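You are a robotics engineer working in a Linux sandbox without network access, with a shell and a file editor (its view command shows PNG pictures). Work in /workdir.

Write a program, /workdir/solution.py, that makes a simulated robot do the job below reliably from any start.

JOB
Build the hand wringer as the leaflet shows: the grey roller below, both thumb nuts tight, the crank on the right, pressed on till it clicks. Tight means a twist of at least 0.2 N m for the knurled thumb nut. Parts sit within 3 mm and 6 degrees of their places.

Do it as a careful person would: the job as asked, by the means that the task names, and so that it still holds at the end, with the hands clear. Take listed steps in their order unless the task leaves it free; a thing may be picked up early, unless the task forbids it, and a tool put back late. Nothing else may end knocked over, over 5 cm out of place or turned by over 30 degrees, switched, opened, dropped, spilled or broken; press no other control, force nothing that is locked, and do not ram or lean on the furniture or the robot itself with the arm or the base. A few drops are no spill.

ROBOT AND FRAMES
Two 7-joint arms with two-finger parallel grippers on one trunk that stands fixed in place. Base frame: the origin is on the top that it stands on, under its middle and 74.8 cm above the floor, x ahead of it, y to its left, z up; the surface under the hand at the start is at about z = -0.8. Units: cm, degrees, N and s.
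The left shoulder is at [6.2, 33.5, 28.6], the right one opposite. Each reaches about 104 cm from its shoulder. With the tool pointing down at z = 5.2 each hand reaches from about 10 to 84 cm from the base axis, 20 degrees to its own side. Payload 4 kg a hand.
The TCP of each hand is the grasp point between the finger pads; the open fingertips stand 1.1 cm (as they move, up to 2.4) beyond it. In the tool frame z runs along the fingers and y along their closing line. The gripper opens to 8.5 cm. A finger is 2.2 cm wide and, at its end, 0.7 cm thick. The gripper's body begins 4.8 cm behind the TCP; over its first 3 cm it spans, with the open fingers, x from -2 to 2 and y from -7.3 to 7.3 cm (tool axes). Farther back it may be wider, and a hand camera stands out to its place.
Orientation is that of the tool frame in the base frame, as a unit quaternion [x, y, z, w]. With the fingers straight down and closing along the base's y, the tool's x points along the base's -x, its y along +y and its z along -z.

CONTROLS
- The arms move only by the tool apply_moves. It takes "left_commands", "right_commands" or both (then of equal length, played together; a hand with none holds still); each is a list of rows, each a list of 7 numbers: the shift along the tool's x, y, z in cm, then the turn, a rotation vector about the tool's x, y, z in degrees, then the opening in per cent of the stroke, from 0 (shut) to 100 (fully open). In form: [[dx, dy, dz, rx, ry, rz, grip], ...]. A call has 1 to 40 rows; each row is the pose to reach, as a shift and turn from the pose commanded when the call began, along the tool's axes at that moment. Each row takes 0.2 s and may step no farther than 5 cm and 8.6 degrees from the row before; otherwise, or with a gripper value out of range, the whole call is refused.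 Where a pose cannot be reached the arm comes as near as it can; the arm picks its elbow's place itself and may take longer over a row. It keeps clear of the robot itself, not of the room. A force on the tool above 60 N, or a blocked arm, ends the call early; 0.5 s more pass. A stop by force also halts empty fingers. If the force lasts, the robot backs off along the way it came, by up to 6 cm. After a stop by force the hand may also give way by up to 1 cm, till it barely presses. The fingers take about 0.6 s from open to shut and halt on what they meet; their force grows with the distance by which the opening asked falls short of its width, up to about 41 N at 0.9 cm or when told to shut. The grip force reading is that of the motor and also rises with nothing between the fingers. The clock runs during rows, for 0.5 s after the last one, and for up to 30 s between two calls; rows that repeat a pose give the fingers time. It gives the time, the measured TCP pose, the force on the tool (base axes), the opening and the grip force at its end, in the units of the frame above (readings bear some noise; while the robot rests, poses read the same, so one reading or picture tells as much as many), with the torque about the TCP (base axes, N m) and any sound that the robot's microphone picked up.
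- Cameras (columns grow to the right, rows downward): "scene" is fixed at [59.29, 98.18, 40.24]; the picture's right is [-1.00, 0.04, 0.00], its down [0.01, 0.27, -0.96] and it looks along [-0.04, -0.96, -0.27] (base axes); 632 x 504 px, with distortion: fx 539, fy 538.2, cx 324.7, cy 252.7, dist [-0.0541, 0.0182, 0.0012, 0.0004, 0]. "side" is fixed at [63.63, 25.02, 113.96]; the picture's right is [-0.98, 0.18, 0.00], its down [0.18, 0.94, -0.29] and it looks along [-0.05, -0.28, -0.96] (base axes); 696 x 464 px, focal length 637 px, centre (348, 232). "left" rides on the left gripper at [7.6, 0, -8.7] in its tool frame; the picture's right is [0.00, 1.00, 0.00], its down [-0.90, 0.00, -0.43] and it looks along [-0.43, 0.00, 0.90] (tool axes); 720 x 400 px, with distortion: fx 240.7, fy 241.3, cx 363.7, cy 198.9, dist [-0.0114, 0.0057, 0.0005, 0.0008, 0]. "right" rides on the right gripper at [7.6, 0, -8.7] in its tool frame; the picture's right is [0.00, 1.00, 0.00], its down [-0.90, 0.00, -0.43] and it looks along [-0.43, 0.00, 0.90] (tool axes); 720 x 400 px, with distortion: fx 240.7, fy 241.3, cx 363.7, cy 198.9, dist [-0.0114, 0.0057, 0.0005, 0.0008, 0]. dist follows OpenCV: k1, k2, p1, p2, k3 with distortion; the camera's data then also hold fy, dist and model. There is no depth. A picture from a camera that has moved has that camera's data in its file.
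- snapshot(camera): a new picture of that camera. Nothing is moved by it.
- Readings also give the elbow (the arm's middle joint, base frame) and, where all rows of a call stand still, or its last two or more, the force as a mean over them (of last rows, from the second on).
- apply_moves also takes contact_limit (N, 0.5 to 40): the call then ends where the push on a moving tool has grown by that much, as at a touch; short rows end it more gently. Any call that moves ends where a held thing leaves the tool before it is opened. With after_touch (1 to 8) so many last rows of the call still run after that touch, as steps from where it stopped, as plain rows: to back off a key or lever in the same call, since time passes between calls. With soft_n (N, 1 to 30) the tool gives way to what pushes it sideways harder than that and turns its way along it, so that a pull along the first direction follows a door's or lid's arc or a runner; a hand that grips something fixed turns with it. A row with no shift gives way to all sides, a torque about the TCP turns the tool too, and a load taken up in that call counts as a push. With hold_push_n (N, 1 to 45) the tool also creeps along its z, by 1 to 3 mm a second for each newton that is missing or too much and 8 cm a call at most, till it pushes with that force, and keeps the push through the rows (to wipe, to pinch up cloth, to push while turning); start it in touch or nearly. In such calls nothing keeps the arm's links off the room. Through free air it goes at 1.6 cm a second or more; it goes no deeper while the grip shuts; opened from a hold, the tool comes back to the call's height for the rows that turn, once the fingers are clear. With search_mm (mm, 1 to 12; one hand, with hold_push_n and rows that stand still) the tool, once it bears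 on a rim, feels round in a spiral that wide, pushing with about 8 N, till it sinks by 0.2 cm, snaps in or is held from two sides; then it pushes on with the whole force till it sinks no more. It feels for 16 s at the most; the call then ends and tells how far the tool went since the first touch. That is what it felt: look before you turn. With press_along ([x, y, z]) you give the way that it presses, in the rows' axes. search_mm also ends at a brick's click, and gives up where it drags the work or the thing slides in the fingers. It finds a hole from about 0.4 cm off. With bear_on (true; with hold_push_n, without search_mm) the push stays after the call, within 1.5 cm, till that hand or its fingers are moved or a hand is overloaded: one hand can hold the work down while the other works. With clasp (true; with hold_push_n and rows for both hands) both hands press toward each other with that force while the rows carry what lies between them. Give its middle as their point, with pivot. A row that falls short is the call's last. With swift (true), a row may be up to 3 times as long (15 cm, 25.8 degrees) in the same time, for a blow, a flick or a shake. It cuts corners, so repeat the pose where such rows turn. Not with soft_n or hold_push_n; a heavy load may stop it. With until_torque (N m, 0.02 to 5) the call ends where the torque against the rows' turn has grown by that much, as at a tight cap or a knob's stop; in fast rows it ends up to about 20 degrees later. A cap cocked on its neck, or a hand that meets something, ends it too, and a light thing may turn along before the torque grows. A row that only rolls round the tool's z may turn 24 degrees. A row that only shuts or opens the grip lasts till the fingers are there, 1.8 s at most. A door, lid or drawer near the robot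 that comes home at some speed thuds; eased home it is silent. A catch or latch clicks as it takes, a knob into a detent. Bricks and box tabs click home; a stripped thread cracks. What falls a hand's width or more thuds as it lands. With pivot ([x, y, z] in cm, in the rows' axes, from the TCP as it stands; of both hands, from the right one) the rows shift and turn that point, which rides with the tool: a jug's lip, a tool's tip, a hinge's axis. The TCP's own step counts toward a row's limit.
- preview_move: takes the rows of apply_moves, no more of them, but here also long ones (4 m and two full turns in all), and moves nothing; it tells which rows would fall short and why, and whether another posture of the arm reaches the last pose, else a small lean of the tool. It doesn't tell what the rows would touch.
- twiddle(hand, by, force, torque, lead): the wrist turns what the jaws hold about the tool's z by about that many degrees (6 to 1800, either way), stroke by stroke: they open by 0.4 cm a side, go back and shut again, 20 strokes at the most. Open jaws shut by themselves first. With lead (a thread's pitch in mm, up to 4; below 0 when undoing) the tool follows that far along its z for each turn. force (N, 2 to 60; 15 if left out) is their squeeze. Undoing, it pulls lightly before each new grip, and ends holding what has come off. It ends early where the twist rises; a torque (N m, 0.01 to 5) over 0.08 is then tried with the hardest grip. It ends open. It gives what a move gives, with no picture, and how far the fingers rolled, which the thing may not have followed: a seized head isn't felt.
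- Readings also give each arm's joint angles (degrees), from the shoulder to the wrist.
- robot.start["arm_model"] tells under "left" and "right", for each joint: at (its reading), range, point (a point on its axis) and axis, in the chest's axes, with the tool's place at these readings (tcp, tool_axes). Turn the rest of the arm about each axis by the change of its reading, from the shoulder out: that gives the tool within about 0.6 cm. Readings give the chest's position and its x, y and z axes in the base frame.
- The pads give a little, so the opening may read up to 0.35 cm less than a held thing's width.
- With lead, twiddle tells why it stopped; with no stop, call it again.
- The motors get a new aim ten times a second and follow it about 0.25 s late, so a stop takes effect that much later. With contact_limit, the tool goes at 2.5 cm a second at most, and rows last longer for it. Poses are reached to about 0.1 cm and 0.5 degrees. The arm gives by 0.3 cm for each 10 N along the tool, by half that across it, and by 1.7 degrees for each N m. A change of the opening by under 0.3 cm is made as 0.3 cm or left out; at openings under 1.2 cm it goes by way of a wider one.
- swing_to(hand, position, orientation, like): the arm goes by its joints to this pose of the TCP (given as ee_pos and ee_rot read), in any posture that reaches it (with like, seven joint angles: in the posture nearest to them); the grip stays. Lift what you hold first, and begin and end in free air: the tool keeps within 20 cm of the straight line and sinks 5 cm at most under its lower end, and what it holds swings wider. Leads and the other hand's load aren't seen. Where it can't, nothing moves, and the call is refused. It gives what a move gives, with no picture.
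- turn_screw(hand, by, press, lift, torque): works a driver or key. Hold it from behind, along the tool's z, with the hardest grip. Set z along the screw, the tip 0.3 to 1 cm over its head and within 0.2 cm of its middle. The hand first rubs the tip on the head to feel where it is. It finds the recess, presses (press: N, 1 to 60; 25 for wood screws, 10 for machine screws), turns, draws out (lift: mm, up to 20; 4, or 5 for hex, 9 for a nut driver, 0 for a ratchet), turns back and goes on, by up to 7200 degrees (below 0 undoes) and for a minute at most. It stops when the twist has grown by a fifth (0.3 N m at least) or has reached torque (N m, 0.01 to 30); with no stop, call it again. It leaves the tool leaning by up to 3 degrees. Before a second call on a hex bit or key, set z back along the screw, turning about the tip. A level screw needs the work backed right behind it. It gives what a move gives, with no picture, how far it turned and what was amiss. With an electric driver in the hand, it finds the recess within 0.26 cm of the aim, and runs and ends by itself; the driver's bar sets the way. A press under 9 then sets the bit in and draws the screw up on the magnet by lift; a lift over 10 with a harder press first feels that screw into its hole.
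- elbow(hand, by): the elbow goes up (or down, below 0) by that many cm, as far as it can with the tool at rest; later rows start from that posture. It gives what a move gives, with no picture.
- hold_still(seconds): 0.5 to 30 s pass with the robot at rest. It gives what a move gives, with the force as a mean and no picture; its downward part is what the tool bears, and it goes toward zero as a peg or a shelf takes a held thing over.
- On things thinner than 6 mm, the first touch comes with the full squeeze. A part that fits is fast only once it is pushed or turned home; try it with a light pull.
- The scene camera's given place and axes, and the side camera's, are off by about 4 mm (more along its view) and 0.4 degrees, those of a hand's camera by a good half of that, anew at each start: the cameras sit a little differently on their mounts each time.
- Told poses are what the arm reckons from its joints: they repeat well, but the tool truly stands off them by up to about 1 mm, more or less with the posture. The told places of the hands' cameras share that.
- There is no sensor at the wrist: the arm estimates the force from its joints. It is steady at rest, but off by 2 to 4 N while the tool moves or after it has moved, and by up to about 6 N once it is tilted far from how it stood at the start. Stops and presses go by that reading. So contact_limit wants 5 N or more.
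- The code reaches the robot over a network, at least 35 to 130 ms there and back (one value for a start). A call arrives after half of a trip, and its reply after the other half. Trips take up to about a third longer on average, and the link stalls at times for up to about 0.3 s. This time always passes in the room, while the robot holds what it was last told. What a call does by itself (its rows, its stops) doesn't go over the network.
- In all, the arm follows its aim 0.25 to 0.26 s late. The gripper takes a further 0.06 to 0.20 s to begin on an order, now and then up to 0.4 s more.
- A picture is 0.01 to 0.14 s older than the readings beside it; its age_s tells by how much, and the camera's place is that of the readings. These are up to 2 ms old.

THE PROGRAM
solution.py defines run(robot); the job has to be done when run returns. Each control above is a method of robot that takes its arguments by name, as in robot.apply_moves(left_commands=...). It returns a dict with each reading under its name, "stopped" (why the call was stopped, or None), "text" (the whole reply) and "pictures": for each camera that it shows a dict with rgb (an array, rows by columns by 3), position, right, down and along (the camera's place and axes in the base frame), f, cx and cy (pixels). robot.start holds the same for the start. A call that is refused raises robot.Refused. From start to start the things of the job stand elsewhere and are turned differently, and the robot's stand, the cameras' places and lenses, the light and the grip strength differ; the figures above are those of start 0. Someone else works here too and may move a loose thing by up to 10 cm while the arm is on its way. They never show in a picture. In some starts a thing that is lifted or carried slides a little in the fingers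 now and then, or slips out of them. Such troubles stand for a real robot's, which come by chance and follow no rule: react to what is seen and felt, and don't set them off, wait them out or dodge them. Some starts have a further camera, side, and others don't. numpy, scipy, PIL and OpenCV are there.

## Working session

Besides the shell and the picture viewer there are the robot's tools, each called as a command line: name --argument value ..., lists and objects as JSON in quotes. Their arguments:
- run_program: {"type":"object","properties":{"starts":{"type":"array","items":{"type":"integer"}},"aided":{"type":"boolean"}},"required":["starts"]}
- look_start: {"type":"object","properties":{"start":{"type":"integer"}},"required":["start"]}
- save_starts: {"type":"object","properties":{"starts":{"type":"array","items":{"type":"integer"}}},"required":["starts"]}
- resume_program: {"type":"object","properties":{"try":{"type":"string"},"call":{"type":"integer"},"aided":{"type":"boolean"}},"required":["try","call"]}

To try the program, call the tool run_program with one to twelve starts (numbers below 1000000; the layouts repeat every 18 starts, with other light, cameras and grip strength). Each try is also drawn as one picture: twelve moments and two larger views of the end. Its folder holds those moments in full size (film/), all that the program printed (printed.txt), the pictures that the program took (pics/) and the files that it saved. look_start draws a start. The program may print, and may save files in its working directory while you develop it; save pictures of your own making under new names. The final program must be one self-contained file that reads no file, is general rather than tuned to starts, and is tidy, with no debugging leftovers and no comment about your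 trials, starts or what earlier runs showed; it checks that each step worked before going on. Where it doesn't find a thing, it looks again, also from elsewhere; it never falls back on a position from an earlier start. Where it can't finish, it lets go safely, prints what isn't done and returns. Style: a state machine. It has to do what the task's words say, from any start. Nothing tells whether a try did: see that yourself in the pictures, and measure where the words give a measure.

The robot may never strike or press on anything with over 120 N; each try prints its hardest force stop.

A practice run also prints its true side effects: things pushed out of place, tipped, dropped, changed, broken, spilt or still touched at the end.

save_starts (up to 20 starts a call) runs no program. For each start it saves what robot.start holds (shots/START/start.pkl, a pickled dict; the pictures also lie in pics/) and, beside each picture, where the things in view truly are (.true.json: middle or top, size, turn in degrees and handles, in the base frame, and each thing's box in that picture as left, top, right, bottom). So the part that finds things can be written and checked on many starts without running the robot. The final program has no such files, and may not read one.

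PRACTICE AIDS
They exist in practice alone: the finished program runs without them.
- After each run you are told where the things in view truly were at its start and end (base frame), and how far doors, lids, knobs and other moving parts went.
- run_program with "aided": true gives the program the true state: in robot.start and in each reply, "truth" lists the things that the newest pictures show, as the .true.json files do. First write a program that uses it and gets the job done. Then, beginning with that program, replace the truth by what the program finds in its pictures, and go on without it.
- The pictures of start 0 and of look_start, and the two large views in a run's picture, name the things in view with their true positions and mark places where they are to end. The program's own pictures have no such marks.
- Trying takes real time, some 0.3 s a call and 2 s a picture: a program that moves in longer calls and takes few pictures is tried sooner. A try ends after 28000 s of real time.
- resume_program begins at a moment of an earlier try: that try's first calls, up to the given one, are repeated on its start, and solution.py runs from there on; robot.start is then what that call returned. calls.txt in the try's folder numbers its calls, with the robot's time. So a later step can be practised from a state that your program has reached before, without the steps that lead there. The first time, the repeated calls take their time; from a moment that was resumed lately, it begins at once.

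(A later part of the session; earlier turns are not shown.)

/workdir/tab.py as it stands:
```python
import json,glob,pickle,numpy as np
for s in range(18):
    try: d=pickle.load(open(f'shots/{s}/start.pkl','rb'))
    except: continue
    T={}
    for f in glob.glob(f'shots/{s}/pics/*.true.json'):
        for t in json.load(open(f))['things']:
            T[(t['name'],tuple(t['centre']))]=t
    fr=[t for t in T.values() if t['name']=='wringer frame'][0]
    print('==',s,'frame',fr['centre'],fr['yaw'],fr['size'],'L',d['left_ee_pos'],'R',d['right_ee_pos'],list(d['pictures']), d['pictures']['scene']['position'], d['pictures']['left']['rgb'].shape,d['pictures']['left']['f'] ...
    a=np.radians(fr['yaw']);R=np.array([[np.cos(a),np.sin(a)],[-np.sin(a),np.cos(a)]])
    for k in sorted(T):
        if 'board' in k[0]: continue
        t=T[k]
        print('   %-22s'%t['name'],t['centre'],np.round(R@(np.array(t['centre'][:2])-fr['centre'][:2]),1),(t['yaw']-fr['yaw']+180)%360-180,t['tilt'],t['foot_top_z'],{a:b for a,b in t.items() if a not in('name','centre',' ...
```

```bash
cd /workdir; sed -i "s/^for s in range(18):/import sys\nfor s in map(int,sys.argv[1:]):/" tab.py; python3 tab.py 18 21 24 | cut -c1-170;  python3 tab.py 19 39 1001 5003 90012 | grep ==
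```

```text
== 18 frame [44.5, -6.1, 8.4] 134.0 [22.0, 12.0, 15.6] L [45.05, 9.16, 26.5] R [40.17, -22.51, 35.57] ['scene', 'right', 'left', 'side'] [149.93 -12.23  34.22] (400, 720,
   bearing liner          [64.3, -25.2, 4.7] [-27.5  -1. ] -45.0 0 [0.6, 8.8] 
   bearing liner          [77.8, -11.7, 4.7] [-27.2 -20.1] -60.0 0 [0.6, 8.8] 
   grey roller            [70.5, -13.5, 2.6] [-23.4 -13.6] -90.0 90 [0.6, 4.7] 
   hand wringer leaflet   [24.1, -22.3, 13.0] [ 2.5 25.9] -1.0 0 [-0.3, 26.3] 
   knurled thumb nut      [54.4, 1.5, 1.5] [ -1.4 -12.4] 18.0 0 [0.6, 2.3] 
   knurled thumb nut      [63.3, -0.2, 1.5] [ -8.8 -17.6] -93.0 0 [0.6, 2.3] 
   pressure block         [31.1, 19.3, 3.1] [27.6 -8. ] -84.0 0 [0.6, 5.6] 
   pressure block         [57.3, -14.6, 3.2] [-15.   -3.3] -148.0 5 [0.5, 5.8] 
   top bar                [64.8, -37.1, 1.8] [-36.4   6.9] 93.0 0 [0.6, 3.0] 
   wringer crank          [18.5, 16.9, 1.7] [34.6  2.7] 103.0 88 [0.1, 3.3] 
   wringer frame          [44.5, -6.1, 8.4] [0. 0.] 0.0 0 [0.6, 16.3] 
   wringer spring         [14.5, 9.9, 1.7] [32.3 10.5] -153.0 0 [0.6, 2.8] 
   wringer spring         [22.5, 1.0, 1.7] [20.4 10.9] 133.0 0 [0.6, 2.8] 
   yellow roller          [38.3, 19.4, 2.6] [ 22.7 -13.3] -90.0 90 [0.6, 4.7] 
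== 24 frame [42.6, -1.9, 8.0] 142.0 [22.0, 12.0, 15.6] L [43.51, 14.65, 33.17] R [47.69, -26.19, 32.85] ['scene', 'right', 'left', 'side'] [ 17.35 127.2   45.6 ] (400, 72
   bearing liner          [77.9, -27.0, 1.0] [-43.3  -2. ] -101.0 90 [-0.7, 2.7] 
   bearing liner          [82.1, -22.0, 1.0] [-43.5  -8.5] -94.0 90 [-0.7, 2.7] 
   grey roller            [69.5, -5.6, 2.2] [-23.5 -13.6] -90.0 90 [0.2, 4.2] 
   hand wringer leaflet   [25.1, -23.5, 12.6] [ 0.5 27.8] 2.0 0 [-0.7, 25.8] 
   knurled thumb nut      [48.2, 15.6, 1.0] [  6.4 -17.2] 30.0 0 [0.2, 1.9] 
   knurled thumb nut      [59.8, 12.0, 0.5] [ -5.  -21.5] -179.0 90 [-1.0, 2.1] 
   pressure block         [20.5, 21.8, 2.7] [32.  -5.1] 96.0 0 [0.2, 5.2] 
   pressure block         [49.0, 9.2, 2.7] [  1.8 -12.7] -92.0 0 [0.2, 5.2] 
   top bar                [62.3, -30.5, 1.4] [-33.1  10.4] -126.0 0 [0.2, 2.6] 
   wringer crank          [15.8, 16.0, 1.3] [32.1  2.4] -73.0 88 [-0.3, 2.9] 
   wringer frame          [42.6, -1.9, 8.0] [0. 0.] 0.0 0 [0.2, 15.8] 
   wringer spring         [24.2, 9.1, 1.3] [21.3  2.7] 2.0 0 [0.2, 2.4] 
   wringer spring         [24.8, 3.5, 1.3] [17.4  6.7] 11.0 0 [0.2, 2.4] 
   yellow roller          [33.0, 22.5, 2.2] [ 22.6 -13.3] -90.0 90 [0.2, 4.2] 
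== 19 frame [46.9, 9.2, 8.7] 169.0 [22.0, 12.0, 15.6] L [37.43, 26.82, 37.11] R [44.64, -11.06, 29.57] ['scene', 'right', 'left', 'side'] [140.72  40.45  45.41] (400, 720, 3) 240.7
== 39 frame [52.9, 12.7, 8.0] 97.0 [22.0, 12.0, 15.6] L [42.48, 17.58, 31.47] R [49.84, -33.61, 24.37] ['scene', 'right', 'left', 'side'] [125.63  81.37  36.68] (400, 720, 3) 240.7
== 1001 frame [54.4, 12.2, 7.8] 88.0 [22.0, 12.0, 15.6] L [43.31, 15.16, 28.37] R [49.92, -33.5, 24.45] ['scene', 'right', 'left', 'side'] [114.84  76.53  48.15] (400, 720, 3) 240.7
== 5003 frame [55.3, 11.1, 8.2] 83.0 [22.0, 12.0, 15.6] L [48.39, 24.76, 30.38] R [49.35, -22.79, 30.57] ['scene', 'right', 'left', 'side'] [ 68.62 -79.14  44.11] (400, 720, 3) 240.7
== 90012 frame [49.1, 19.0, 8.6] 179.0 [22.0, 12.0, 15.6] L [42.24, 48.07, 31.19] R [37.5, -3.23, 31.35] ['scene', 'right', 'left', 'side'] [118.31  83.5   49.02] (400, 720, 3) 240.7
```

```bash
cd /workdir; cat > solution.py <<'E'
import numpy as np, time, os, sys, pickle
from scipy.spatial.transform import Rotation as Rot
def run(robot):
    print(os.getcwd(), os.listdir('.'), sys.path, os.cpu_count(), os.path.exists('/workdir/tab.py'))
    print([a for a in dir(robot) if not a.startswith('_')])
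    s=robot.start
    print(s['truth'] if not isinstance(s['truth'],list) else s['truth'][:2])
    def t(name,**k):
        t0=time.time()
        try: r=getattr(robot,name)(**k)
        except robot.Refused as e:
            print('REFUSED',name,e); return
        print('>>>',name,round(time.time()-t0,2),[k for k in r],list(r.get('pictures',{})));print(r['text'])
        return r
    t('apply_moves',left_commands=[[0,0,-1,0,0,0,100]])
    t('apply_moves',left_commands=[[0,0,-0.1*i,0,0,0,100] for i in range(40)])
    t('snapshot',camera='left')
    t('preview_move',left_commands=[[-60,0,-1,0,0,0,100]])
    t('preview_move',left_commands=[[-10,0,-1,0,0,0,100]])
    t('swing_to',hand='left',position=[55,20,30],orientation=[0.707,0.707,0,0])
    t('elbow',hand='left',by=-5)
    t('hold_still',seconds=1)
    t('twiddle',hand='left',by=200,lead=1)
    t0=time.time();a=np.random.rand(1000,1000);a@a;print(time.time()-t0)
    t0=time.time();x=sum(i*i for i in range(3000000));print(time.time()-t0)
E
python3 -c "
import time,numpy as np
t0=time.time();a=np.random.rand(1000,1000);a@a;print(time.time()-t0)
t0=time.time();x=sum(i*i for i in range(3000000));print(time.time()-t0)"
```

```text
0.041411399841308594
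0.11506867408752441
```

run_program --starts '[17]' --aided true

```text
start 17: the program ran to its end; ended at 28 s after 9 calls; force stops 0; side effects: none; picture: runs/003_start17/film.png
truly, at the start (base frame, cm): bearing liner middle [61.7, -4.5, 4.7], turned -38.0 degrees; pressure block middle [53.4, -16.0, 3.1], turned 24.0 degrees; wringer spring middle [55.5, 27.0, 1.7], turned -33.0 degrees; bearing liner middle [73.6, 9.5, 4.7], turned -71.0 degrees; pressure block middle [59.6, 32.1, 3.1], turned 24.0 degrees; wringer spring middle [48.0, 29.1, 1.7], turned -68.0 degrees; grey roller middle [65.9, -13.8, 2.6], turned -7.0 degrees; yellow roller middle [71.3, 31.9, 2.6], turned -7.0 degrees; top bar middle [36.2, -13.3, 1.5], turned 176.0 degrees; knurled thumb nut middle [67.0, 4.5, 1.4], turned 45.0 degrees; knurled thumb nut middle [76.1, 20.4, 1.4], turned -5.0 degrees; wringer crank middle [55.2, 47.2, 1.7], turned -141.0 degrees; hand wringer leaflet middle [29.3, 24.6, 12.9], turned 76.0 degrees; wringer frame middle [55.3, 11.1, 8.4], turned 83.0 degrees; wringer board middle [59.3, 10.7, 1.2], turned 83.0 degrees
truly, at the end (base frame, cm): bearing liner middle [61.7, -4.5, 4.7], turned -38.0 degrees; pressure block middle [53.4, -16.0, 3.1], turned 24.0 degrees; wringer spring middle [55.5, 27.0, 1.7], turned -33.0 degrees; bearing liner middle [73.6, 9.5, 4.7], turned -71.0 degrees; pressure block middle [59.6, 32.1, 3.1], turned 24.0 degrees; wringer spring middle [48.0, 29.1, 1.7], turned -68.0 degrees; grey roller middle [65.9, -13.8, 2.6], turned -7.0 degrees; yellow roller middle [71.3, 31.9, 2.6], turned -7.0 degrees; top bar middle [36.2, -13.3, 1.5], turned 176.0 degrees; knurled thumb nut middle [67.0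, 4.5, 1.4], turned 45.0 degrees; knurled thumb nut middle [76.1, 20.4, 1.4], turned -5.0 degrees; wringer crank middle [55.2, 47.2, 1.7], turned -141.0 degrees; wringer frame middle [55.3, 11.1, 8.4], turned 83.0 degrees; wringer board middle [59.3, 10.7, 1.2], turned 83.0 degrees; hand wringer leaflet middle [29.3, 24.6, 12.9], turned 76.0 degrees
0, 0.0, 0.0], [0.0, 1.0, 0.0], [0.0, 0.0, 1.0]]
>>> hold_still 1.0 ['stopped', 'text', 'time', 'left_ee_pos', 'left_ee_rot', 'left_force', 'left_mean force', 'left_torque', 'left_opening', 'left_grip_force', 'left_joint angles', 'left_elbow', 'right_ee_pos', 'right_ee_rot', 'right_force', 'right_mean force', 'right_torque', 'right_opening', 'right_grip_force', 'right_joint angles', 'right_elbow', 'chest position', 'chest axes', 'truth', 'pictures'] []
time: 25.6
left_ee_pos: [55.01, 20.01, 29.98]
left_ee_rot: [0.706, 0.708, 0.001, -0.002]
left_force: [-0.5, -1.3, -1.0]
left_mean force: [-0.47, -1.34, -1.01]
left_torque: [0.13, -0.06, 0.04]
left_opening: 8.51
left_grip_force: 0.1
left_joint angles: [51.0, 42.0, 75.4, 72.6, -40.3, 93.5, -73.4]
left_elbow: [24.81, 11.39, 59.43]
right_ee_pos: [44.01, -13.47, 32.63]
right_ee_rot: [0.001, 1.0, 0.001, 0.0]
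right_force: [0.0, 0.1, 0.0]
right_mean force: [-0.03, 0.1, 0.01]
right_torque: [-0.01, 0.01, -0.02]
right_opening: 8.51
right_grip_force: 0.1
right_joint angles: [-0.3, 20.5, -39.5, 82.7, 13.0, 81.3, 140.5]
right_elbow: [20.4, -33.8, 68.13]
chest position: [0.0, -0.01, 28.6]
chest axes: [[1.0, 0.0, 0.0], [0.0, 1.0, 0.0], [0.0, 0.0, 1.0]]
>>> twiddle 2.16 ['stopped', 'text', 'time', 'left_ee_pos', 'left_ee_rot', 'left_force', 'left_mean force', 'left_torque', 'left_opening', 'left_grip_force', 'left_joint angles', 'left_elbow', 'right_ee_pos', 'right_ee_rot', 'right_force', 'right_mean force', 'right_torque', 'right_opening', 'right_grip_force', 'right_joint angles', 'right_elbow', 'chest position', 'chest axes', 'fingers rolled', 'strokes', 'truth', 'pictures'] []
time: 28.3
left_ee_pos: [55.01, 20.01, 29.97]
left_ee_rot: [0.707, 0.708, 0.001, -0.002]
left_force: [-0.4, -1.3, -1.0]
left_mean force: [-0.47, -1.33, -0.97]
left_torque: [0.14, -0.05, 0.05]
left_opening: 0.0
left_grip_force: 33.7
left_joint angles: [51.0, 42.1, 75.4, 72.6, -40.3, 93.5, -73.4]
left_elbow: [24.81, 11.39, 59.43]
right_ee_pos: [44.01, -13.47, 32.63]
right_ee_rot: [0.001, 1.0, 0.001, 0.0]
right_force: [0.0, 0.1, 0.0]
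right_mean force: [-0.05, 0.1, 0.01]
right_torque: [-0.01, 0.0, -0.02]
right_opening: 8.51
right_grip_force: 0.1
right_joint angles: [-0.3, 20.5, -39.5, 82.7, 13.0, 81.3, 140.5]
right_elbow: [20.4, -33.8, 68.13]
chest position: [0.0, -0.01, 28.6]
chest axes: [[1.0, 0.0, 0.0], [0.0, 1.0, 0.0], [0.0, 0.0, 1.0]]
fingers rolled: 0.0
strokes: 0
stopped: the jaws are shut, and hold nothing
0.03946280479431152
0.11464262008666992
```

```bash
cd /workdir; ls -R runs/003_start17 | head -60; cat runs/003_start17/calls.txt | cut -c1-250; grep -v '^right_\|^chest' runs/003_start17/printed.txt | cut -c1-600 | head -90
```

```text
runs/003_start17:
calls.txt
film
film.png
pics
printed.txt
solution.py

runs/003_start17/film:
00_0s.png
01_0s.png
02_9s.png
03_9s.png
04_9s.png
05_22s.png
06_22s.png
07_28s.png
08_28s.png
09_28s.png
10_28s.png
11_28s.png

runs/003_start17/pics:
000_left.json
000_left.png
000_right.json
000_right.png
000_scene.json
000_scene.png
000_side.json
000_side.png
004_left.json
004_left.png
1 0.8 s apply_moves
2 9.4 s apply_moves
3 9.5 s snapshot
4 9.6 s preview_move
5 9.7 s preview_move
6 22.1 s swing_to
7 24.0 s elbow
8 25.6 s hold_still
9 28.3 s twiddle
['Refused', 'start']
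[{'name': 'bearing liner', 'centre': [61.7, -4.5, 4.7], 'size': [2.3, 3.4, 8.2], 'yaw': -38.0, 'tilt': 0, 'foot_top_z': [0.6, 8.8]}, {'name': 'pressure block', 'centre': [53.4, -16.0, 3.1], 'size': [2.3, 3.4, 5.0], 'yaw': 24.0, 'tilt': 0, 'foot_top_z': [0.6, 5.6]}]
>>> apply_moves 0.59 ['stopped', 'text', 'time', 'left_ee_pos', 'left_ee_rot', 'left_force', 'left_torque', 'left_opening', 'left_grip_force', 'left_joint angles', 'left_elbow', 'right_ee_pos', 'right_ee_rot', 'right_force', 'right_torque', 'right_opening', 'right_grip_force', 'right_joint angles', 'right_elbow', "left joints allow a turn about the tool's z of", 'chest position', 'chest axes', 'truth', 'pictures'] []
time: 0.8
left_ee_pos: [48.22, 25.14, 31.58]
left_ee_rot: [0.0, 1.0, -0.001, 0.001]
left_force: [-0.8, -2.4, 0.2]
left_torque: [0.23, -0.23, -0.12]
left_opening: 8.51
left_grip_force: 0.1
left_joint angles: [-30.5, 30.1, -67.0, 83.6, 27.6, 84.2, 143.6]
left_elbow: [23.29, 44.19, 65.3]
left joints allow a turn about the tool's z of: [60.0, -350.0]
>>> apply_moves 5.47 ['stopped', 'text', 'time', 'left_ee_pos', 'left_ee_rot', 'left_force', 'left_torque', 'left_opening', 'left_grip_force', 'left_joint angles', 'left_elbow', 'right_ee_pos', 'right_ee_rot', 'right_force', 'right_torque', 'right_opening', 'right_grip_force', 'right_joint angles', 'right_elbow', "left joints allow a turn about the tool's z of", 'chest position', 'chest axes', 'truth', 'pictures'] []
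time: 9.4
left_ee_pos: [48.19, 25.15, 35.5]
left_ee_rot: [0.0, 1.0, 0.0, 0.001]
left_force: [-1.5, -0.3, -1.0]
left_torque: [-0.08, -0.44, 0.02]
left_opening: 8.51
left_grip_force: 0.0
left_joint angles: [-29.7, 28.7, -67.5, 77.4, 26.4, 90.6, 145.3]
left_elbow: [22.6, 43.6, 65.79]
left joints allow a turn about the tool's z of: [60.0, -350.0]
>>> snapshot 0.86 ['stopped', 'text', 'taken', 'truth', 'pictures'] ['left']
taken
>>> preview_move 0.21 ['stopped', 'text', 'left hand would fall short', 'truth', 'pictures'] []
left hand would fall short: row 1 (row 1: joint 6 at its end (1 is at the shoulder); short by 40.0 cm and 0.0 degrees; no clear posture reaches the last pose from here)
>>> preview_move 0.11 ['stopped', 'text', 'every row is in reach', 'truth', 'pictures'] []
every row is in reach
>>> swing_to 8.07 ['stopped', 'text', 'time', 'left_ee_pos', 'left_ee_rot', 'left_force', 'left_torque', 'left_opening', 'left_grip_force', 'left_joint angles', 'left_elbow', 'right_ee_pos', 'right_ee_rot', 'right_force', 'right_torque', 'right_opening', 'right_grip_force', 'right_joint angles', 'right_elbow', 'chest position', 'chest axes', 'truth', 'pictures'] []
time: 22.1
left_ee_pos: [54.97, 20.0, 30.03]
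left_ee_rot: [0.706, 0.708, 0.001, -0.002]
left_force: [-1.3, -2.2, -0.2]
left_torque: [0.29, -0.25, -0.03]
left_opening: 8.51
left_grip_force: 0.2
left_joint angles: [40.3, 31.9, 45.8, 72.1, -22.2, 84.9, -87.2]
left_elbow: [23.7, 18.92, 64.09]
>>> elbow 1.34 ['stopped', 'text', 'time', 'left_ee_pos', 'left_ee_rot', 'left_force', 'left_torque', 'left_opening', 'left_grip_force', 'left_joint angles', 'left_elbow', 'right_ee_pos', 'right_ee_rot', 'right_force', 'right_torque', 'right_opening', 'right_grip_force', 'right_joint angles', 'right_elbow', 'chest position', 'chest axes', 'truth', 'pictures'] []
time: 24.0
left_ee_pos: [55.01, 20.01, 29.97]
left_ee_rot: [0.706, 0.708, 0.001, -0.002]
left_force: [-0.5, -1.3, -1.0]
left_torque: [0.14, -0.06, 0.04]
left_opening: 8.51
left_grip_force: 0.1
left_joint angles: [51.0, 42.1, 75.5, 72.6, -40.3, 93.5, -73.4]
left_elbow: [24.8, 11.31, 59.42]
>>> hold_still 1.0 ['stopped', 'text', 'time', 'left_ee_pos', 'left_ee_rot', 'left_force', 'left_mean force', 'left_torque', 'left_opening', 'left_grip_force', 'left_joint angles', 'left_elbow', 'right_ee_pos', 'right_ee_rot', 'right_force', 'right_mean force', 'right_torque', 'right_opening', 'right_grip_force', 'right_joint angles', 'right_elbow', 'chest position', 'chest axes', 'truth', 'pictures'] []
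time: 25.6
left_ee_pos: [55.01, 20.01, 29.98]
left_ee_rot: [0.706, 0.708, 0.001, -0.002]
left_force: [-0.5, -1.3, -1.0]
left_mean force: [-0.47, -1.34, -1.01]
left_torque: [0.13, -0.06, 0.04]
left_opening: 8.51
left_grip_force: 0.1
left_joint angles: [51.0, 42.0, 75.4, 72.6, -40.3, 93.5, -73.4]
left_elbow: [24.81, 11.39, 59.43]
>>> twiddle 2.16 ['stopped', 'text', 'time', 'left_ee_pos', 'left_ee_rot', 'left_force', 'left_mean force', 'left_torque', 'left_opening', 'left_grip_force', 'left_joint angles', 'left_elbow', 'right_ee_pos', 'right_ee_rot', 'right_force', 'right_mean force', 'right_torque', 'right_opening', 'right_grip_force', 'right_joint angles', 'right_elbow', 'chest position', 'chest axes', 'fingers rolled', 'strokes', 'truth', 'pictures'] []
time: 28.3
left_ee_pos: [55.01, 20.01, 29.97]
left_ee_rot: [0.707, 0.708, 0.001, -0.002]
left_force: [-0.4, -1.3, -1.0]
left_mean force: [-0.47, -1.33, -0.97]
left_torque: [0.14, -0.05, 0.05]
left_opening: 0.0
left_grip_force: 33.7
left_joint angles: [51.0, 42.1, 75.4, 72.6, -40.3, 93.5, -73.4]
left_elbow: [24.81, 11.39, 59.43]
fingers rolled: 0.0
strokes: 0
stopped: the jaws are shut, and hold nothing
0.03946280479431152
0.11464262008666992
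```

```bash
cd /workdir; mkdir -p dev
cat > dev/xlib.py <<'E'
import numpy as np, pickle
from scipy.spatial.transform import Rotation as Rot
def T_(R=None,p=(0,0,0)):
    T=np.eye(4)
    if R is not None: T[:3,:3]=R
    T[:3,3]=p; return T
def rz(a): return Rot.from_euler('z',a,degrees=True).as_matrix()
def rx(a): return Rot.from_euler('x',a,degrees=True).as_matrix()
def ry(a): return Rot.from_euler('y',a,degrees=True).as_matrix()
inv=np.linalg.inv
DOWN=np.diag([-1.,1,-1])
def unit(v): v=np.array(v,float); return v/np.linalg.norm(v)
CAM=T_(np.array([[0,1,0],[-0.9026,0,-0.4305],[-0.4305,0,0.9026]]).T,[7.6,0,-8.7])
class X:
    def __init__(s,robot): s.r=robot; s.last=robot.start; s.log=[]; s.n=0; s.grip={h:min(100,s.last[h+'_opening']/8.5*100) if s.last[h+'_grip_force']<10 else 0 for h in('left','right')}; s.jl=[]
    def pose(s,h): return T_(Rot.from_quat(s.last[h+'_ee_rot']).as_matrix(),s.last[h+'_ee_pos'])
    def move(s,h,Ts,grip=None,step=4.5,turn=8.3,hold=0,**k):
        if grip is not None: s.grip[h]=grip
        if not isinstance(Ts,list): Ts=[Ts]
        P=[];A=s.pose(h)
        for B in Ts:
            rv=Rot.from_matrix(A[:3,:3].T@B[:3,:3]).as_rotvec();d=B[:3,3]-A[:3,3]
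            n=int(max(1,np.ceil(np.linalg.norm(d)/step),np.ceil(np.degrees(np.linalg.norm(rv))/turn)))
            P+=[T_(A[:3,:3]@Rot.from_rotvec(rv*i/n).as_matrix(),A[:3,3]+d*i/n) for i in range(1,n+1)];A=B
        P+=[P[-1]]*hold
        for i in range(0,len(P),40):
            Ai=inv(s.pose(h));rows=[]
            for B in P[i:i+40]:
                D=Ai@B;rows.append([*map(float,D[:3,3]),*map(float,Rot.from_matrix(D[:3,:3]).as_rotvec(degrees=True)),float(s.grip[h])])
            q0=s.last[h+'_joint angles']
            s.last=s.r.apply_moves(**{h+'_commands':rows},**k)
            s.jl.append((h,q0,P[i:i+40],s.last[h+'_joint angles']))
            if s.last['stopped']: print('STOP',s.last['stopped']);break
        e=inv(s.pose(h))@P[-1]
        if np.linalg.norm(e[:3,3])>0.3: print('short',np.round(e[:3,3],2),s.last[h+'_joint angles'])
        return s.last
    def show(s,h,tag=''):
        l=s.last;print(tag,l['time'],l[h+'_ee_pos'],'F',l[h+'_force'],'M',l[h+'_torque'],'o',l[h+'_opening'],l[h+'_grip_force'],{k:v for k,v in l.items() if v and not k.startswith(('left','right','chest','text','time','truth','pict'))})
    def snap(s,h,tag=''):
        r=s.r.snapshot(camera=h);p=dict(r['pictures'][h]);p.update(tag=tag,cam=h,left=s.pose('left'),rightT=s.pose('right'),truth=r.get('truth'),lo=s.last['left_opening'],ro=s.last['right_opening'])
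        s.log.append(p);return p
    def view(s,h,target,dist,az,el,roll=0,tag='',**k):
        """camera at dist from target, direction az/el; fingers below in the picture"""
        d=-np.array([np.cos(np.radians(el))*np.cos(np.radians(az)),np.cos(np.radians(el))*np.sin(np.radians(az)),np.sin(np.radians(el))])
        r=np.array([-np.sin(np.radians(az)),np.cos(np.radians(az)),0]);R=np.array([r,np.cross(d,r),d]).T@rz(roll)
        s.move(h,T_(R,np.array(target)-d*dist)@inv(CAM),**k);return s.snap(h,tag)
    def save(s): pickle.dump(s.log,open('log.pkl','wb'));pickle.dump((s.r.start.get('arm_model'),s.jl),open('jl.pkl','wb'))
def things(tr,name): return [t for t in tr if t['name']==name]
E
cat > solution.py <<'E'
import sys; sys.path.insert(0,'/workdir/dev')
from xlib import *
def run(robot):
    x=X(robot);tr=robot.start['truth']
    fr=things(tr,'wringer frame')[0];F=T_(rz(fr['yaw']),[*fr['centre'][:2],fr['foot_top_z'][0]])
    def at(p,yaw=0,tilt=0): return T_(rz(yaw)@DOWN@ry(tilt),p)
    def f(*p): return (F@[*p,1])[:3]
    x.move('right',at([45,-30,32]))
    # leaflet
    for yy in (34,24,14):
        x.move('left',at([44,yy-3,17],-14,65)); x.snap('left','leaflet')  if True else 0
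    x.save()
E
cat > solution.py <<'E'
import sys; sys.path.insert(0,'/workdir/dev')
from xlib import *
def run(robot):
    x=X(robot);tr=robot.start['truth']
    fr=things(tr,'wringer frame')[0];F=T_(rz(fr['yaw']),[*fr['centre'][:2],fr['foot_top_z'][0]])
    def at(p,yaw=0,tilt=0): return T_(rz(yaw)@DOWN@ry(tilt),p)
    def f(*p): return (F@[*p,1])[:3]
    x.move('right',at([45,-30,32]))
    for yy in (34,24,14):
        x.move('left',at([42,yy-3,24],-14,65)); x.snap('left','leaflet')
    y=fr['yaw']-90
    for p,yaw,tilt in [((0,0,26),0,25),((9,0,18.5),0,0),((9,-4,19),0,25),((-9,-4,19),0,25),((-9,0,18.5),0,0),((-7,0,18.5),-45,0),((-7,0,18.5),-90,0),((-2,0,13),-90,0),((12,0,19),-90,0),((15,0,12),-90,-20)]:
        if p==(12,0,19): x.move('left',at(f(-2,0,19),y+yaw,tilt))
        x.move('left',at(f(*p),y+yaw,tilt)); x.snap('left','frame')
    x.move('left',at(f(20,0,15),y-60,0))
    for p,yaw,tilt in [((34,-13.3,6),-90,0),((37,-13.3,4),-90,-35),((33,-16,6),0,0),((34,2,6),0,0),((21,-3,8),0,0),((16,-1,6),0,0)]:
        x.move('left',[T_(None,[0,0,6])@x.pose('left'),T_(None,[0,0,6])@at(f(*p),y+yaw,tilt),at(f(*p),y+yaw,tilt)]); x.snap('left','parts')
    x.save()
E
cat > dev/mont.py <<'E'
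import sys,pickle,numpy as np,cv2
def montage(ims,cols,out,scale=1,labels=None):
    ims=[cv2.resize(i,None,fx=scale,fy=scale,interpolation=cv2.INTER_CUBIC if scale>1 else cv2.INTER_AREA) for i in ims]
    h=max(i.shape[0] for i in ims);w=max(i.shape[1] for i in ims);rows=(len(ims)+cols-1)//cols
    M=np.zeros((rows*h,cols*w,3),np.uint8)
    for k,i in enumerate(ims):
        i=i.copy();cv2.putText(i,str(labels[k] if labels else k),(3,16),0,0.55,(255,0,255),2 if not labels else 1)
        M[k//cols*h:k//cols*h+i.shape[0],k%cols*w:k%cols*w+i.shape[1]]=i
    cv2.imwrite(out,M[...,::-1])
if __name__=='__main__':
    import glob
    L=pickle.load(open(glob.glob(f'/workdir/runs/{int(sys.argv[1]):03d}_*')[0]+'/log.pkl','rb'))
    idx=list(eval(sys.argv[2]));cols=int(sys.argv[3]);sc=float(sys.argv[4])
    c=eval(sys.argv[5]) if len(sys.argv)>5 else (0,0,2000,2000)
    montage([L[i]['rgb'][c[1]:c[3],c[0]:c[2]] for i in idx],cols,'/workdir/v/a.png',sc,[str(i) for i in idx])
E
```

```text
(no output)
```

run_program --starts '[17]' --aided true

```text
start 17: the program ran to its end; ended at 30 s after 41 calls; force stops 0; side effects: none; picture: runs/004_start17/film.png
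truly, at the start (base frame, cm): bearing liner middle [61.7, -4.5, 4.7], turned -38.0 degrees; pressure block middle [53.4, -16.0, 3.1], turned 24.0 degrees; wringer spring middle [55.5, 27.0, 1.7], turned -33.0 degrees; bearing liner middle [73.6, 9.5, 4.7], turned -71.0 degrees; pressure block middle [59.6, 32.1, 3.1], turned 24.0 degrees; wringer spring middle [48.0, 29.1, 1.7], turned -68.0 degrees; grey roller middle [65.9, -13.8, 2.6], turned -7.0 degrees; yellow roller middle [71.3, 31.9, 2.6], turned -7.0 degrees; top bar middle [36.2, -13.3, 1.5], turned 176.0 degrees; knurled thumb nut middle [67.0, 4.5, 1.4], turned 45.0 degrees; knurled thumb nut middle [76.1, 20.4, 1.4], turned -5.0 degrees; wringer crank middle [55.2, 47.2, 1.7], turned -141.0 degrees; hand wringer leaflet middle [29.3, 24.6, 12.9], turned 76.0 degrees; wringer frame middle [55.3, 11.1, 8.4], turned 83.0 degrees; wringer board middle [59.3, 10.7, 1.2], turned 83.0 degrees
truly, at the end (base frame, cm): bearing liner middle [61.7, -4.5, 4.7], turned -38.0 degrees; pressure block middle [53.4, -16.0, 3.1], turned 24.0 degrees; wringer spring middle [55.5, 27.0, 1.7], turned -33.0 degrees; bearing liner middle [73.6, 9.5, 4.7], turned -71.0 degrees; pressure block middle [59.6, 32.1, 3.1], turned 24.0 degrees; wringer spring middle [48.0, 29.1, 1.7], turned -68.0 degrees; grey roller middle [65.9, -13.8, 2.6], turned -7.0 degrees; yellow roller middle [71.3, 31.9, 2.6], turned -7.0 degrees; top bar middle [36.2, -13.3, 1.5], turned 176.0 degrees; knurled thumb nut middle [67.0, 4.5, 1.4], turned 45.0 degrees; knurled thumb nut middle [76.1, 20.4, 1.4], turned -5.0 degrees; wringer crank middle [55.2, 47.2, 1.7], turned -141.0 degrees; wringer frame middle [55.3, 11.1, 8.4], turned 83.0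 degrees; wringer board middle [59.3, 10.7, 1.2], turned 83.0 degrees; canning lid middle [28.2, -55.6, 20.8], turned 163.0 degrees; hand wringer leaflet middle [29.1, 26.7, 12.9], turned 76.0 degrees
short [-0.03  1.35  2.53] [1.6, 47.5, -13.5, 62.8, 8.4, 117.4, 175.2]
short [-1.02 -8.31  0.87] [1.9, 47.7, -13.5, 62.8, 8.4, 117.6, 174.8]
short [ -1.88 -17.51  -0.76] [3.2, 47.6, -11.8, 63.1, 7.3, 117.2, 175.1]
short [-4.06 -5.48 -2.87] [11.6, 52.1, -14.6, 42.8, 3.8, 117.4, 164.9]
short [ -0.07 -10.88  -0.08] [17.2, 66.3, -6.5, 20.2, -0.2, 117.8, 165.6]
short [4.32 2.18 5.36] [4.5, 82.0, -116.1, 70.0, 91.6, 117.2, 175.0]
short [ 4.18  2.16 -0.64] [4.3, 82.0, -116.1, 70.3, 91.5, 117.1, 175.5]
short [16.5   8.19 -0.62] [3.9, 82.1, -116.1, 70.9, 91.2, 117.2, 175.2]
short [18.93  9.36  6.12] [3.1, 82.3, -116.4, 71.4, 90.8, 117.0, 175.3]
short [18.44  9.7   2.64] [-3.7, 83.4, -117.3, 77.2, 89.8, 117.5, 175.4]
short [24.73 28.17 14.43] [-3.9, 79.6, -116.6, 75.5, 86.5, 117.4, 175.2]
short [27.17 29.87 18.48] [-3.8, 76.9, -115.7, 73.7, 84.3, 117.3, 175.3]
short [22.33 30.58 17.49] [-3.6, 75.7, -115.9, 72.6, 83.5, 117.8, 175.6]
short [31.47 15.18 18.55] [-3.5, 74.3, -115.9, 72.3, 83.0, 118.1, 175.0]
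short [17.61 13.66 17.66] [-3.6, 72.6, -114.8, 71.4, 81.3, 117.5, 175.4]
short [14.09  9.72 20.63] [-3.3, 71.5, -114.8, 70.4, 80.7, 118.0, 175.3]
```

```bash
cd /workdir; python3 dev/mont.py 4 "[0,2,3,4,5,6,7,8,9,10,11,12]" 3 0.95
```

```text
(no output)
```

View /workdir/v/a.png

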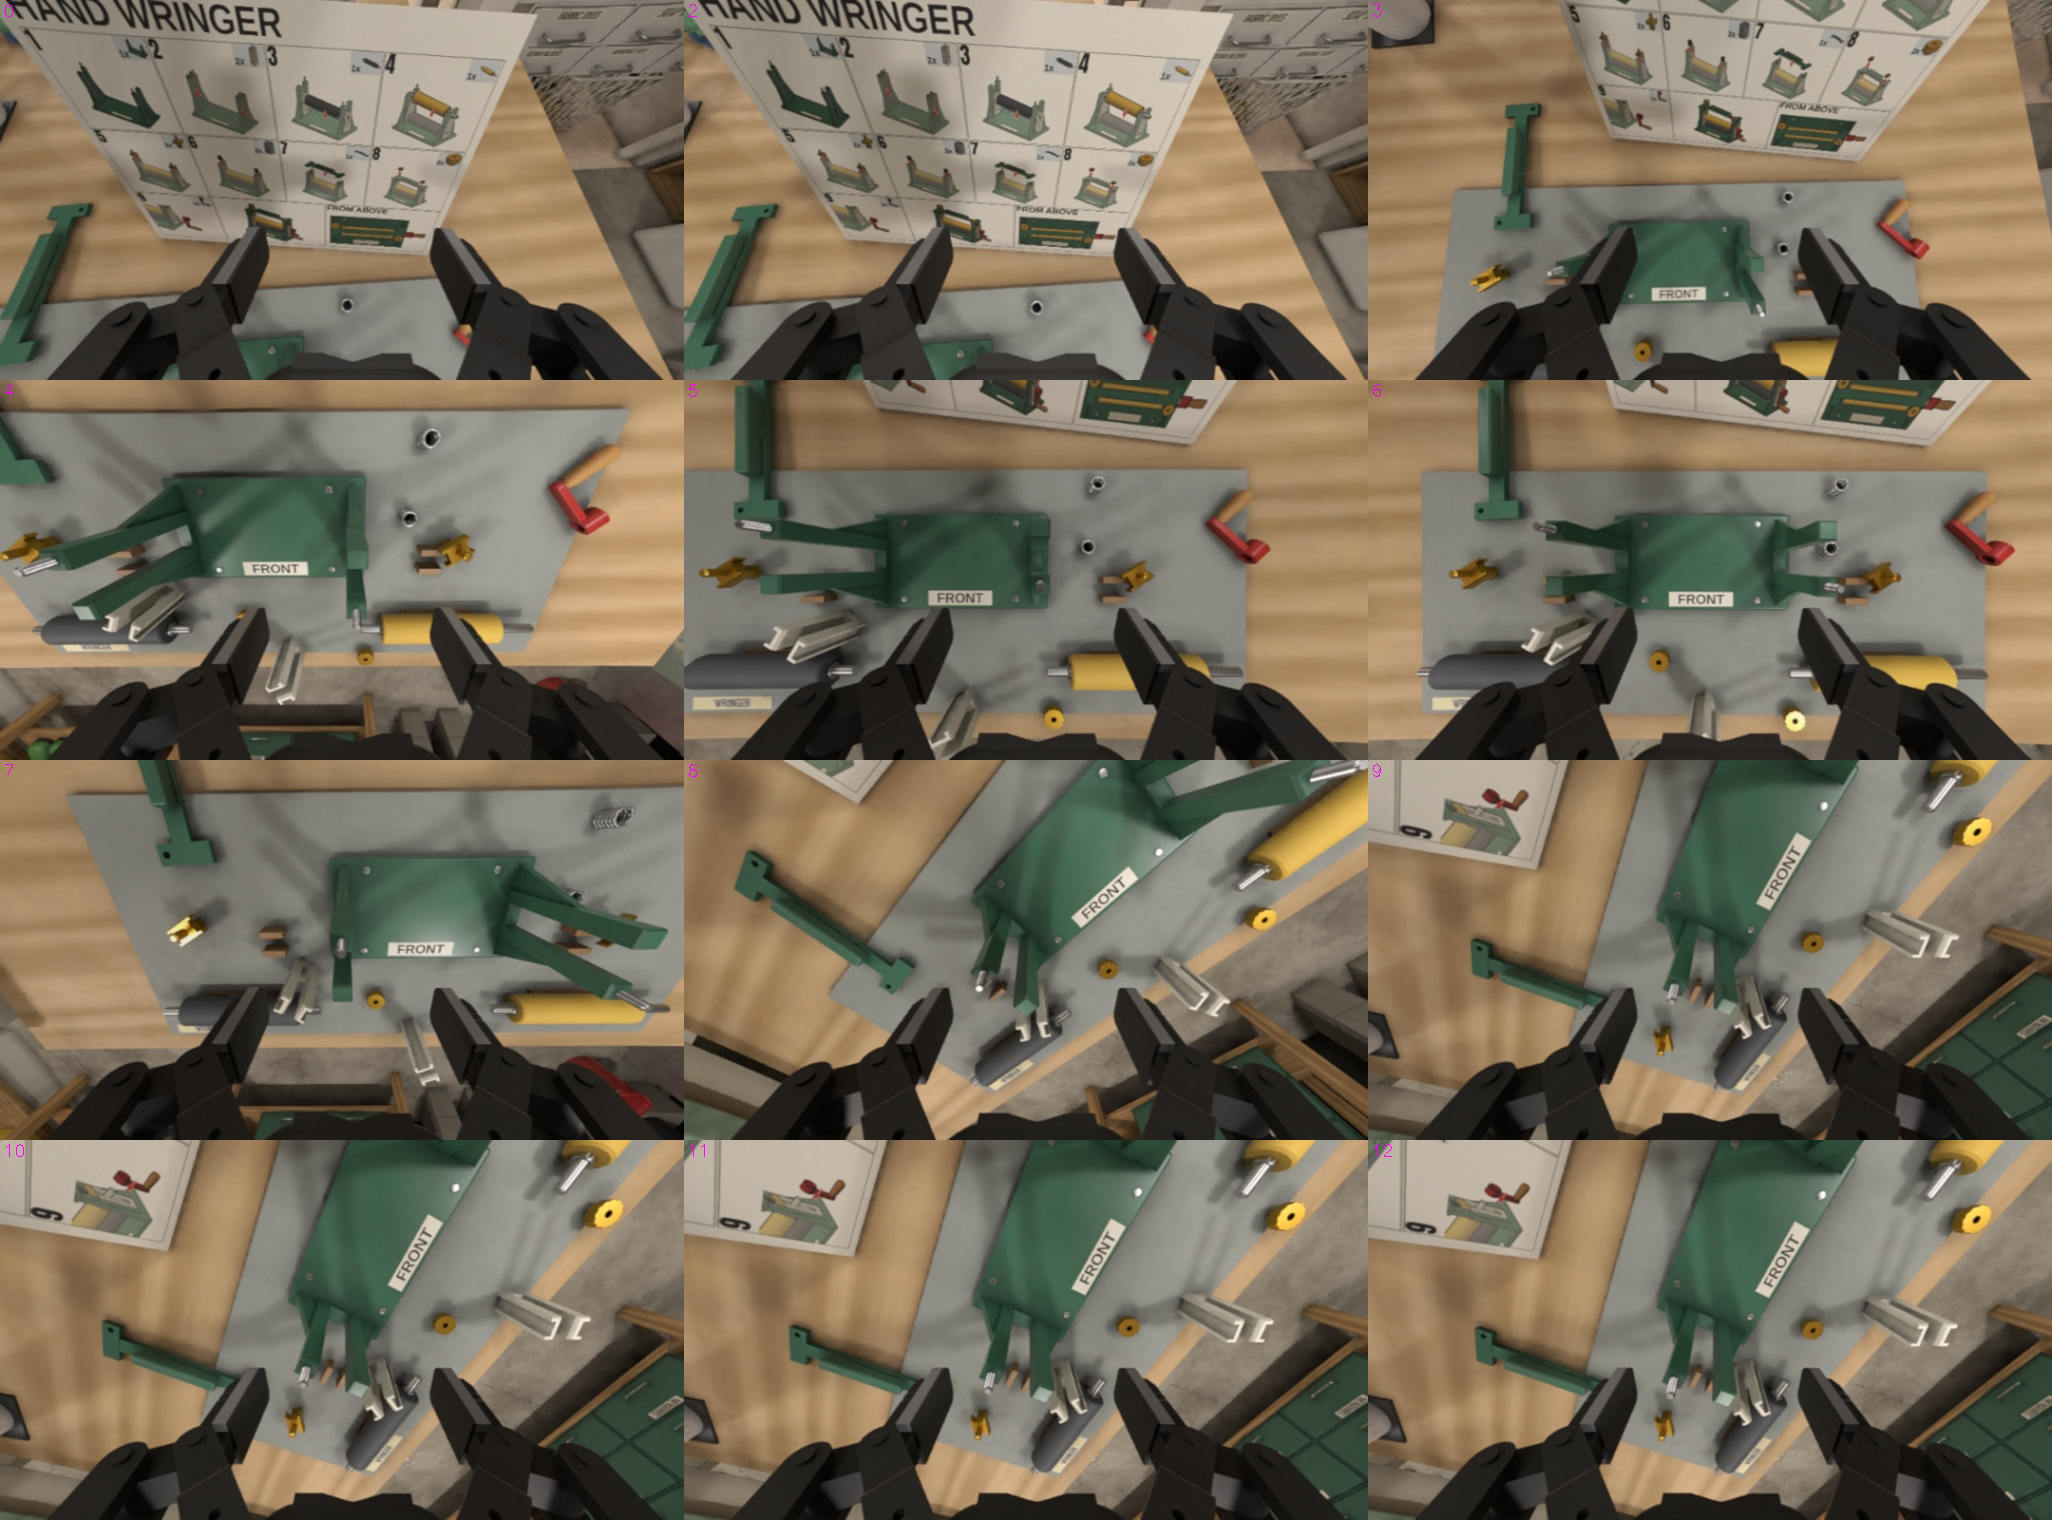

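```bash
cd /workdir; cat > dev/k0.py <<'E'
import sys; sys.path.insert(0,'/workdir/dev')
from xlib import *
np.set_printoptions(precision=2,suppress=True,linewidth=160)
def fk(m,q):
    T=np.eye(4);P=[];A=[]
    for p,a,q0,qq in zip(m['point'],m['axis'],m['at'],q):
        p=np.array(p);a=unit(a);P.append((T@[*p,1])[:3]);A.append(T[:3,:3]@a)
        R=Rot.from_rotvec(a*np.radians(qq-q0)).as_matrix();T=T@T_(R,p-R@p)
    T=T@T_(np.array(m['tool_axes']).T,m['tcp']);T[2,3]+=28.6
    return T,np.array(P)+[0,0,28.6],np.array(A)
if __name__=='__main__':
  for s in (0,5):
    am=pickle.load(open(f'shots/{s}/start.pkl','rb'))['arm_model']
    for h in am:
        T,P,A=fk(am[h],[0]*7);print(h,T[:3].ravel(),P.ravel(),A.sum(1))
  am,jl=pickle.load(open(sys.argv[1]+'/jl.pkl','rb'))
  for h,q0,Ps,q1 in jl:
    q=np.array(q0,float)
    for B in Ps:
        for it in range(12):
            T,P,A=fk(am[h],q);J=np.vstack([np.cross(A,T[:3,3]-P).T/100,A.T])
            e=np.r_[(B[:3,3]-T[:3,3])/100,Rot.from_matrix(B[:3,:3]@T[:3,:3].T).as_rotvec()]
            q+=0.5*np.degrees(J.T@np.linalg.solve(J@J.T+1e-5*np.eye(6),e))
    print(h,len(Ps),np.array(q1),q-q1)
E
python3 dev/k0.py runs/004_start17 | head -16
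```

```text
left [ -1.     0.     0.     5.99  -0.    -1.    -0.    32.85   0.    -0.     1.   133.06] [  6.    33.    15.77   5.99  33.54  28.6    6.    34.17  49.65   6.    33.54  70.68   5.99  32.9   91.52   5.99  32.89 102.11   5.99  32.86 118.85] [-1.  1.  1.  1.  1.  1.  1.]
right [ -1.    -0.    -0.     6.     0.    -1.    -0.   -32.87  -0.    -0.     1.   133.06] [  6.   -33.    15.77   6.   -33.54  28.6    5.99 -34.18  49.64   6.   -33.54  70.68   6.   -32.9   91.53   5.99 -32.88 102.11   5.99 -32.87 118.86] [ 1.  1. -1.  1. -1.  1. -1.]
left [ -1.    -0.     0.     6.     0.    -1.     0.    32.86   0.     0.     1.   133.07] [  6.    33.    15.77   6.    33.54  28.6    6.    34.17  49.65   6.    33.54  70.68   5.99  32.9   91.53   6.    32.88 102.12   6.    32.86 118.87] [-1.  1.  1.  1.  1.  1.  1.]
right [ -1.     0.     0.     6.    -0.    -1.     0.   -32.87   0.     0.     1.   133.07] [  6.   -33.    15.77   6.   -33.54  28.6    6.   -34.18  49.64   6.   -33.54  70.68   6.   -32.9   91.52   5.99 -32.88 102.12   6.   -32.87 118.87] [ 1.  1. -1.  1. -1.  1. -1.]
right 4 [-23.7  14.7 -36.2  90.1   8.8  77.9 166.4] [0.08 0.05 0.17 0.02 0.01 0.1  0.25]
left 9 [  1.6  47.5 -13.5  62.8   8.4 117.4 175.2] [-12.34  20.02 -38.36  -5.64  16.32  17.95 -21.13]
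left 3 [  1.9  47.7 -13.5  62.8   8.4 117.6 174.8] [  9.52  14.33  -0.27 -12.09  -6.27  15.09  -6.02]
left 5 [  3.2  47.6 -11.8  63.1   7.3 117.2 175.1] [ 17.38  20.97  -2.79 -27.37 -14.68  21.74 -18.08]
left 5 [ 11.6  52.1 -14.6  42.8   3.8 117.4 164.9] [  6.49   5.43   2.96 -15.78  -1.84   2.37  -3.75]
left 4 [ -8.3  40.6 -41.3  79.9  27.3  69.7 151.6] [ 14.1   -5.46  26.91   0.79 -18.24  -4.41  13.93]
left 4 [  5.6  65.8 -35.9  26.7  25.6 115.9 164.3] [ 0.45  0.36  0.07 -1.03  0.35  0.78  0.28]
left 5 [ 17.2  66.3  -6.5  20.2  -0.2 117.8 165.6] [ 13.33  11.58 -42.55 -28.59  40.87  12.98  -7.38]
left 3 [ 18.8  44.1 -28.3  67.6  20.2  72.9 141.1] [ 10.7   -2.95  22.47   0.6  -16.15  -2.06  10.67]
left 6 [  6.4  50.1 -53.5  69.3  39.1  78.5 175.3] [  5.34  -4.61  14.49   0.25 -11.27  -4.42   7.12]
left 6 [   4.7   82.  -116.3   69.7   91.7  117.2  175.2] [ -0.87 -28.12  53.56  -0.55 -45.25 -35.01  40.98]
left 4 [   4.5   82.  -116.1   70.    91.6  117.2  175. ] [-7.13  6.07  0.78  8.31  1.79 -2.02 26.64]
```

```bash
cd /workdir; python3 -c "
import sys;sys.path.insert(0,'dev')
from mont import *
S=[1,7,13,16,2,9]
montage([cv2.imread(f'shots/{s}/pics/000_scene.png')[:440,:,::-1] for s in S],3,'v/a.png',1,S)"
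```

```text
(no output)
```

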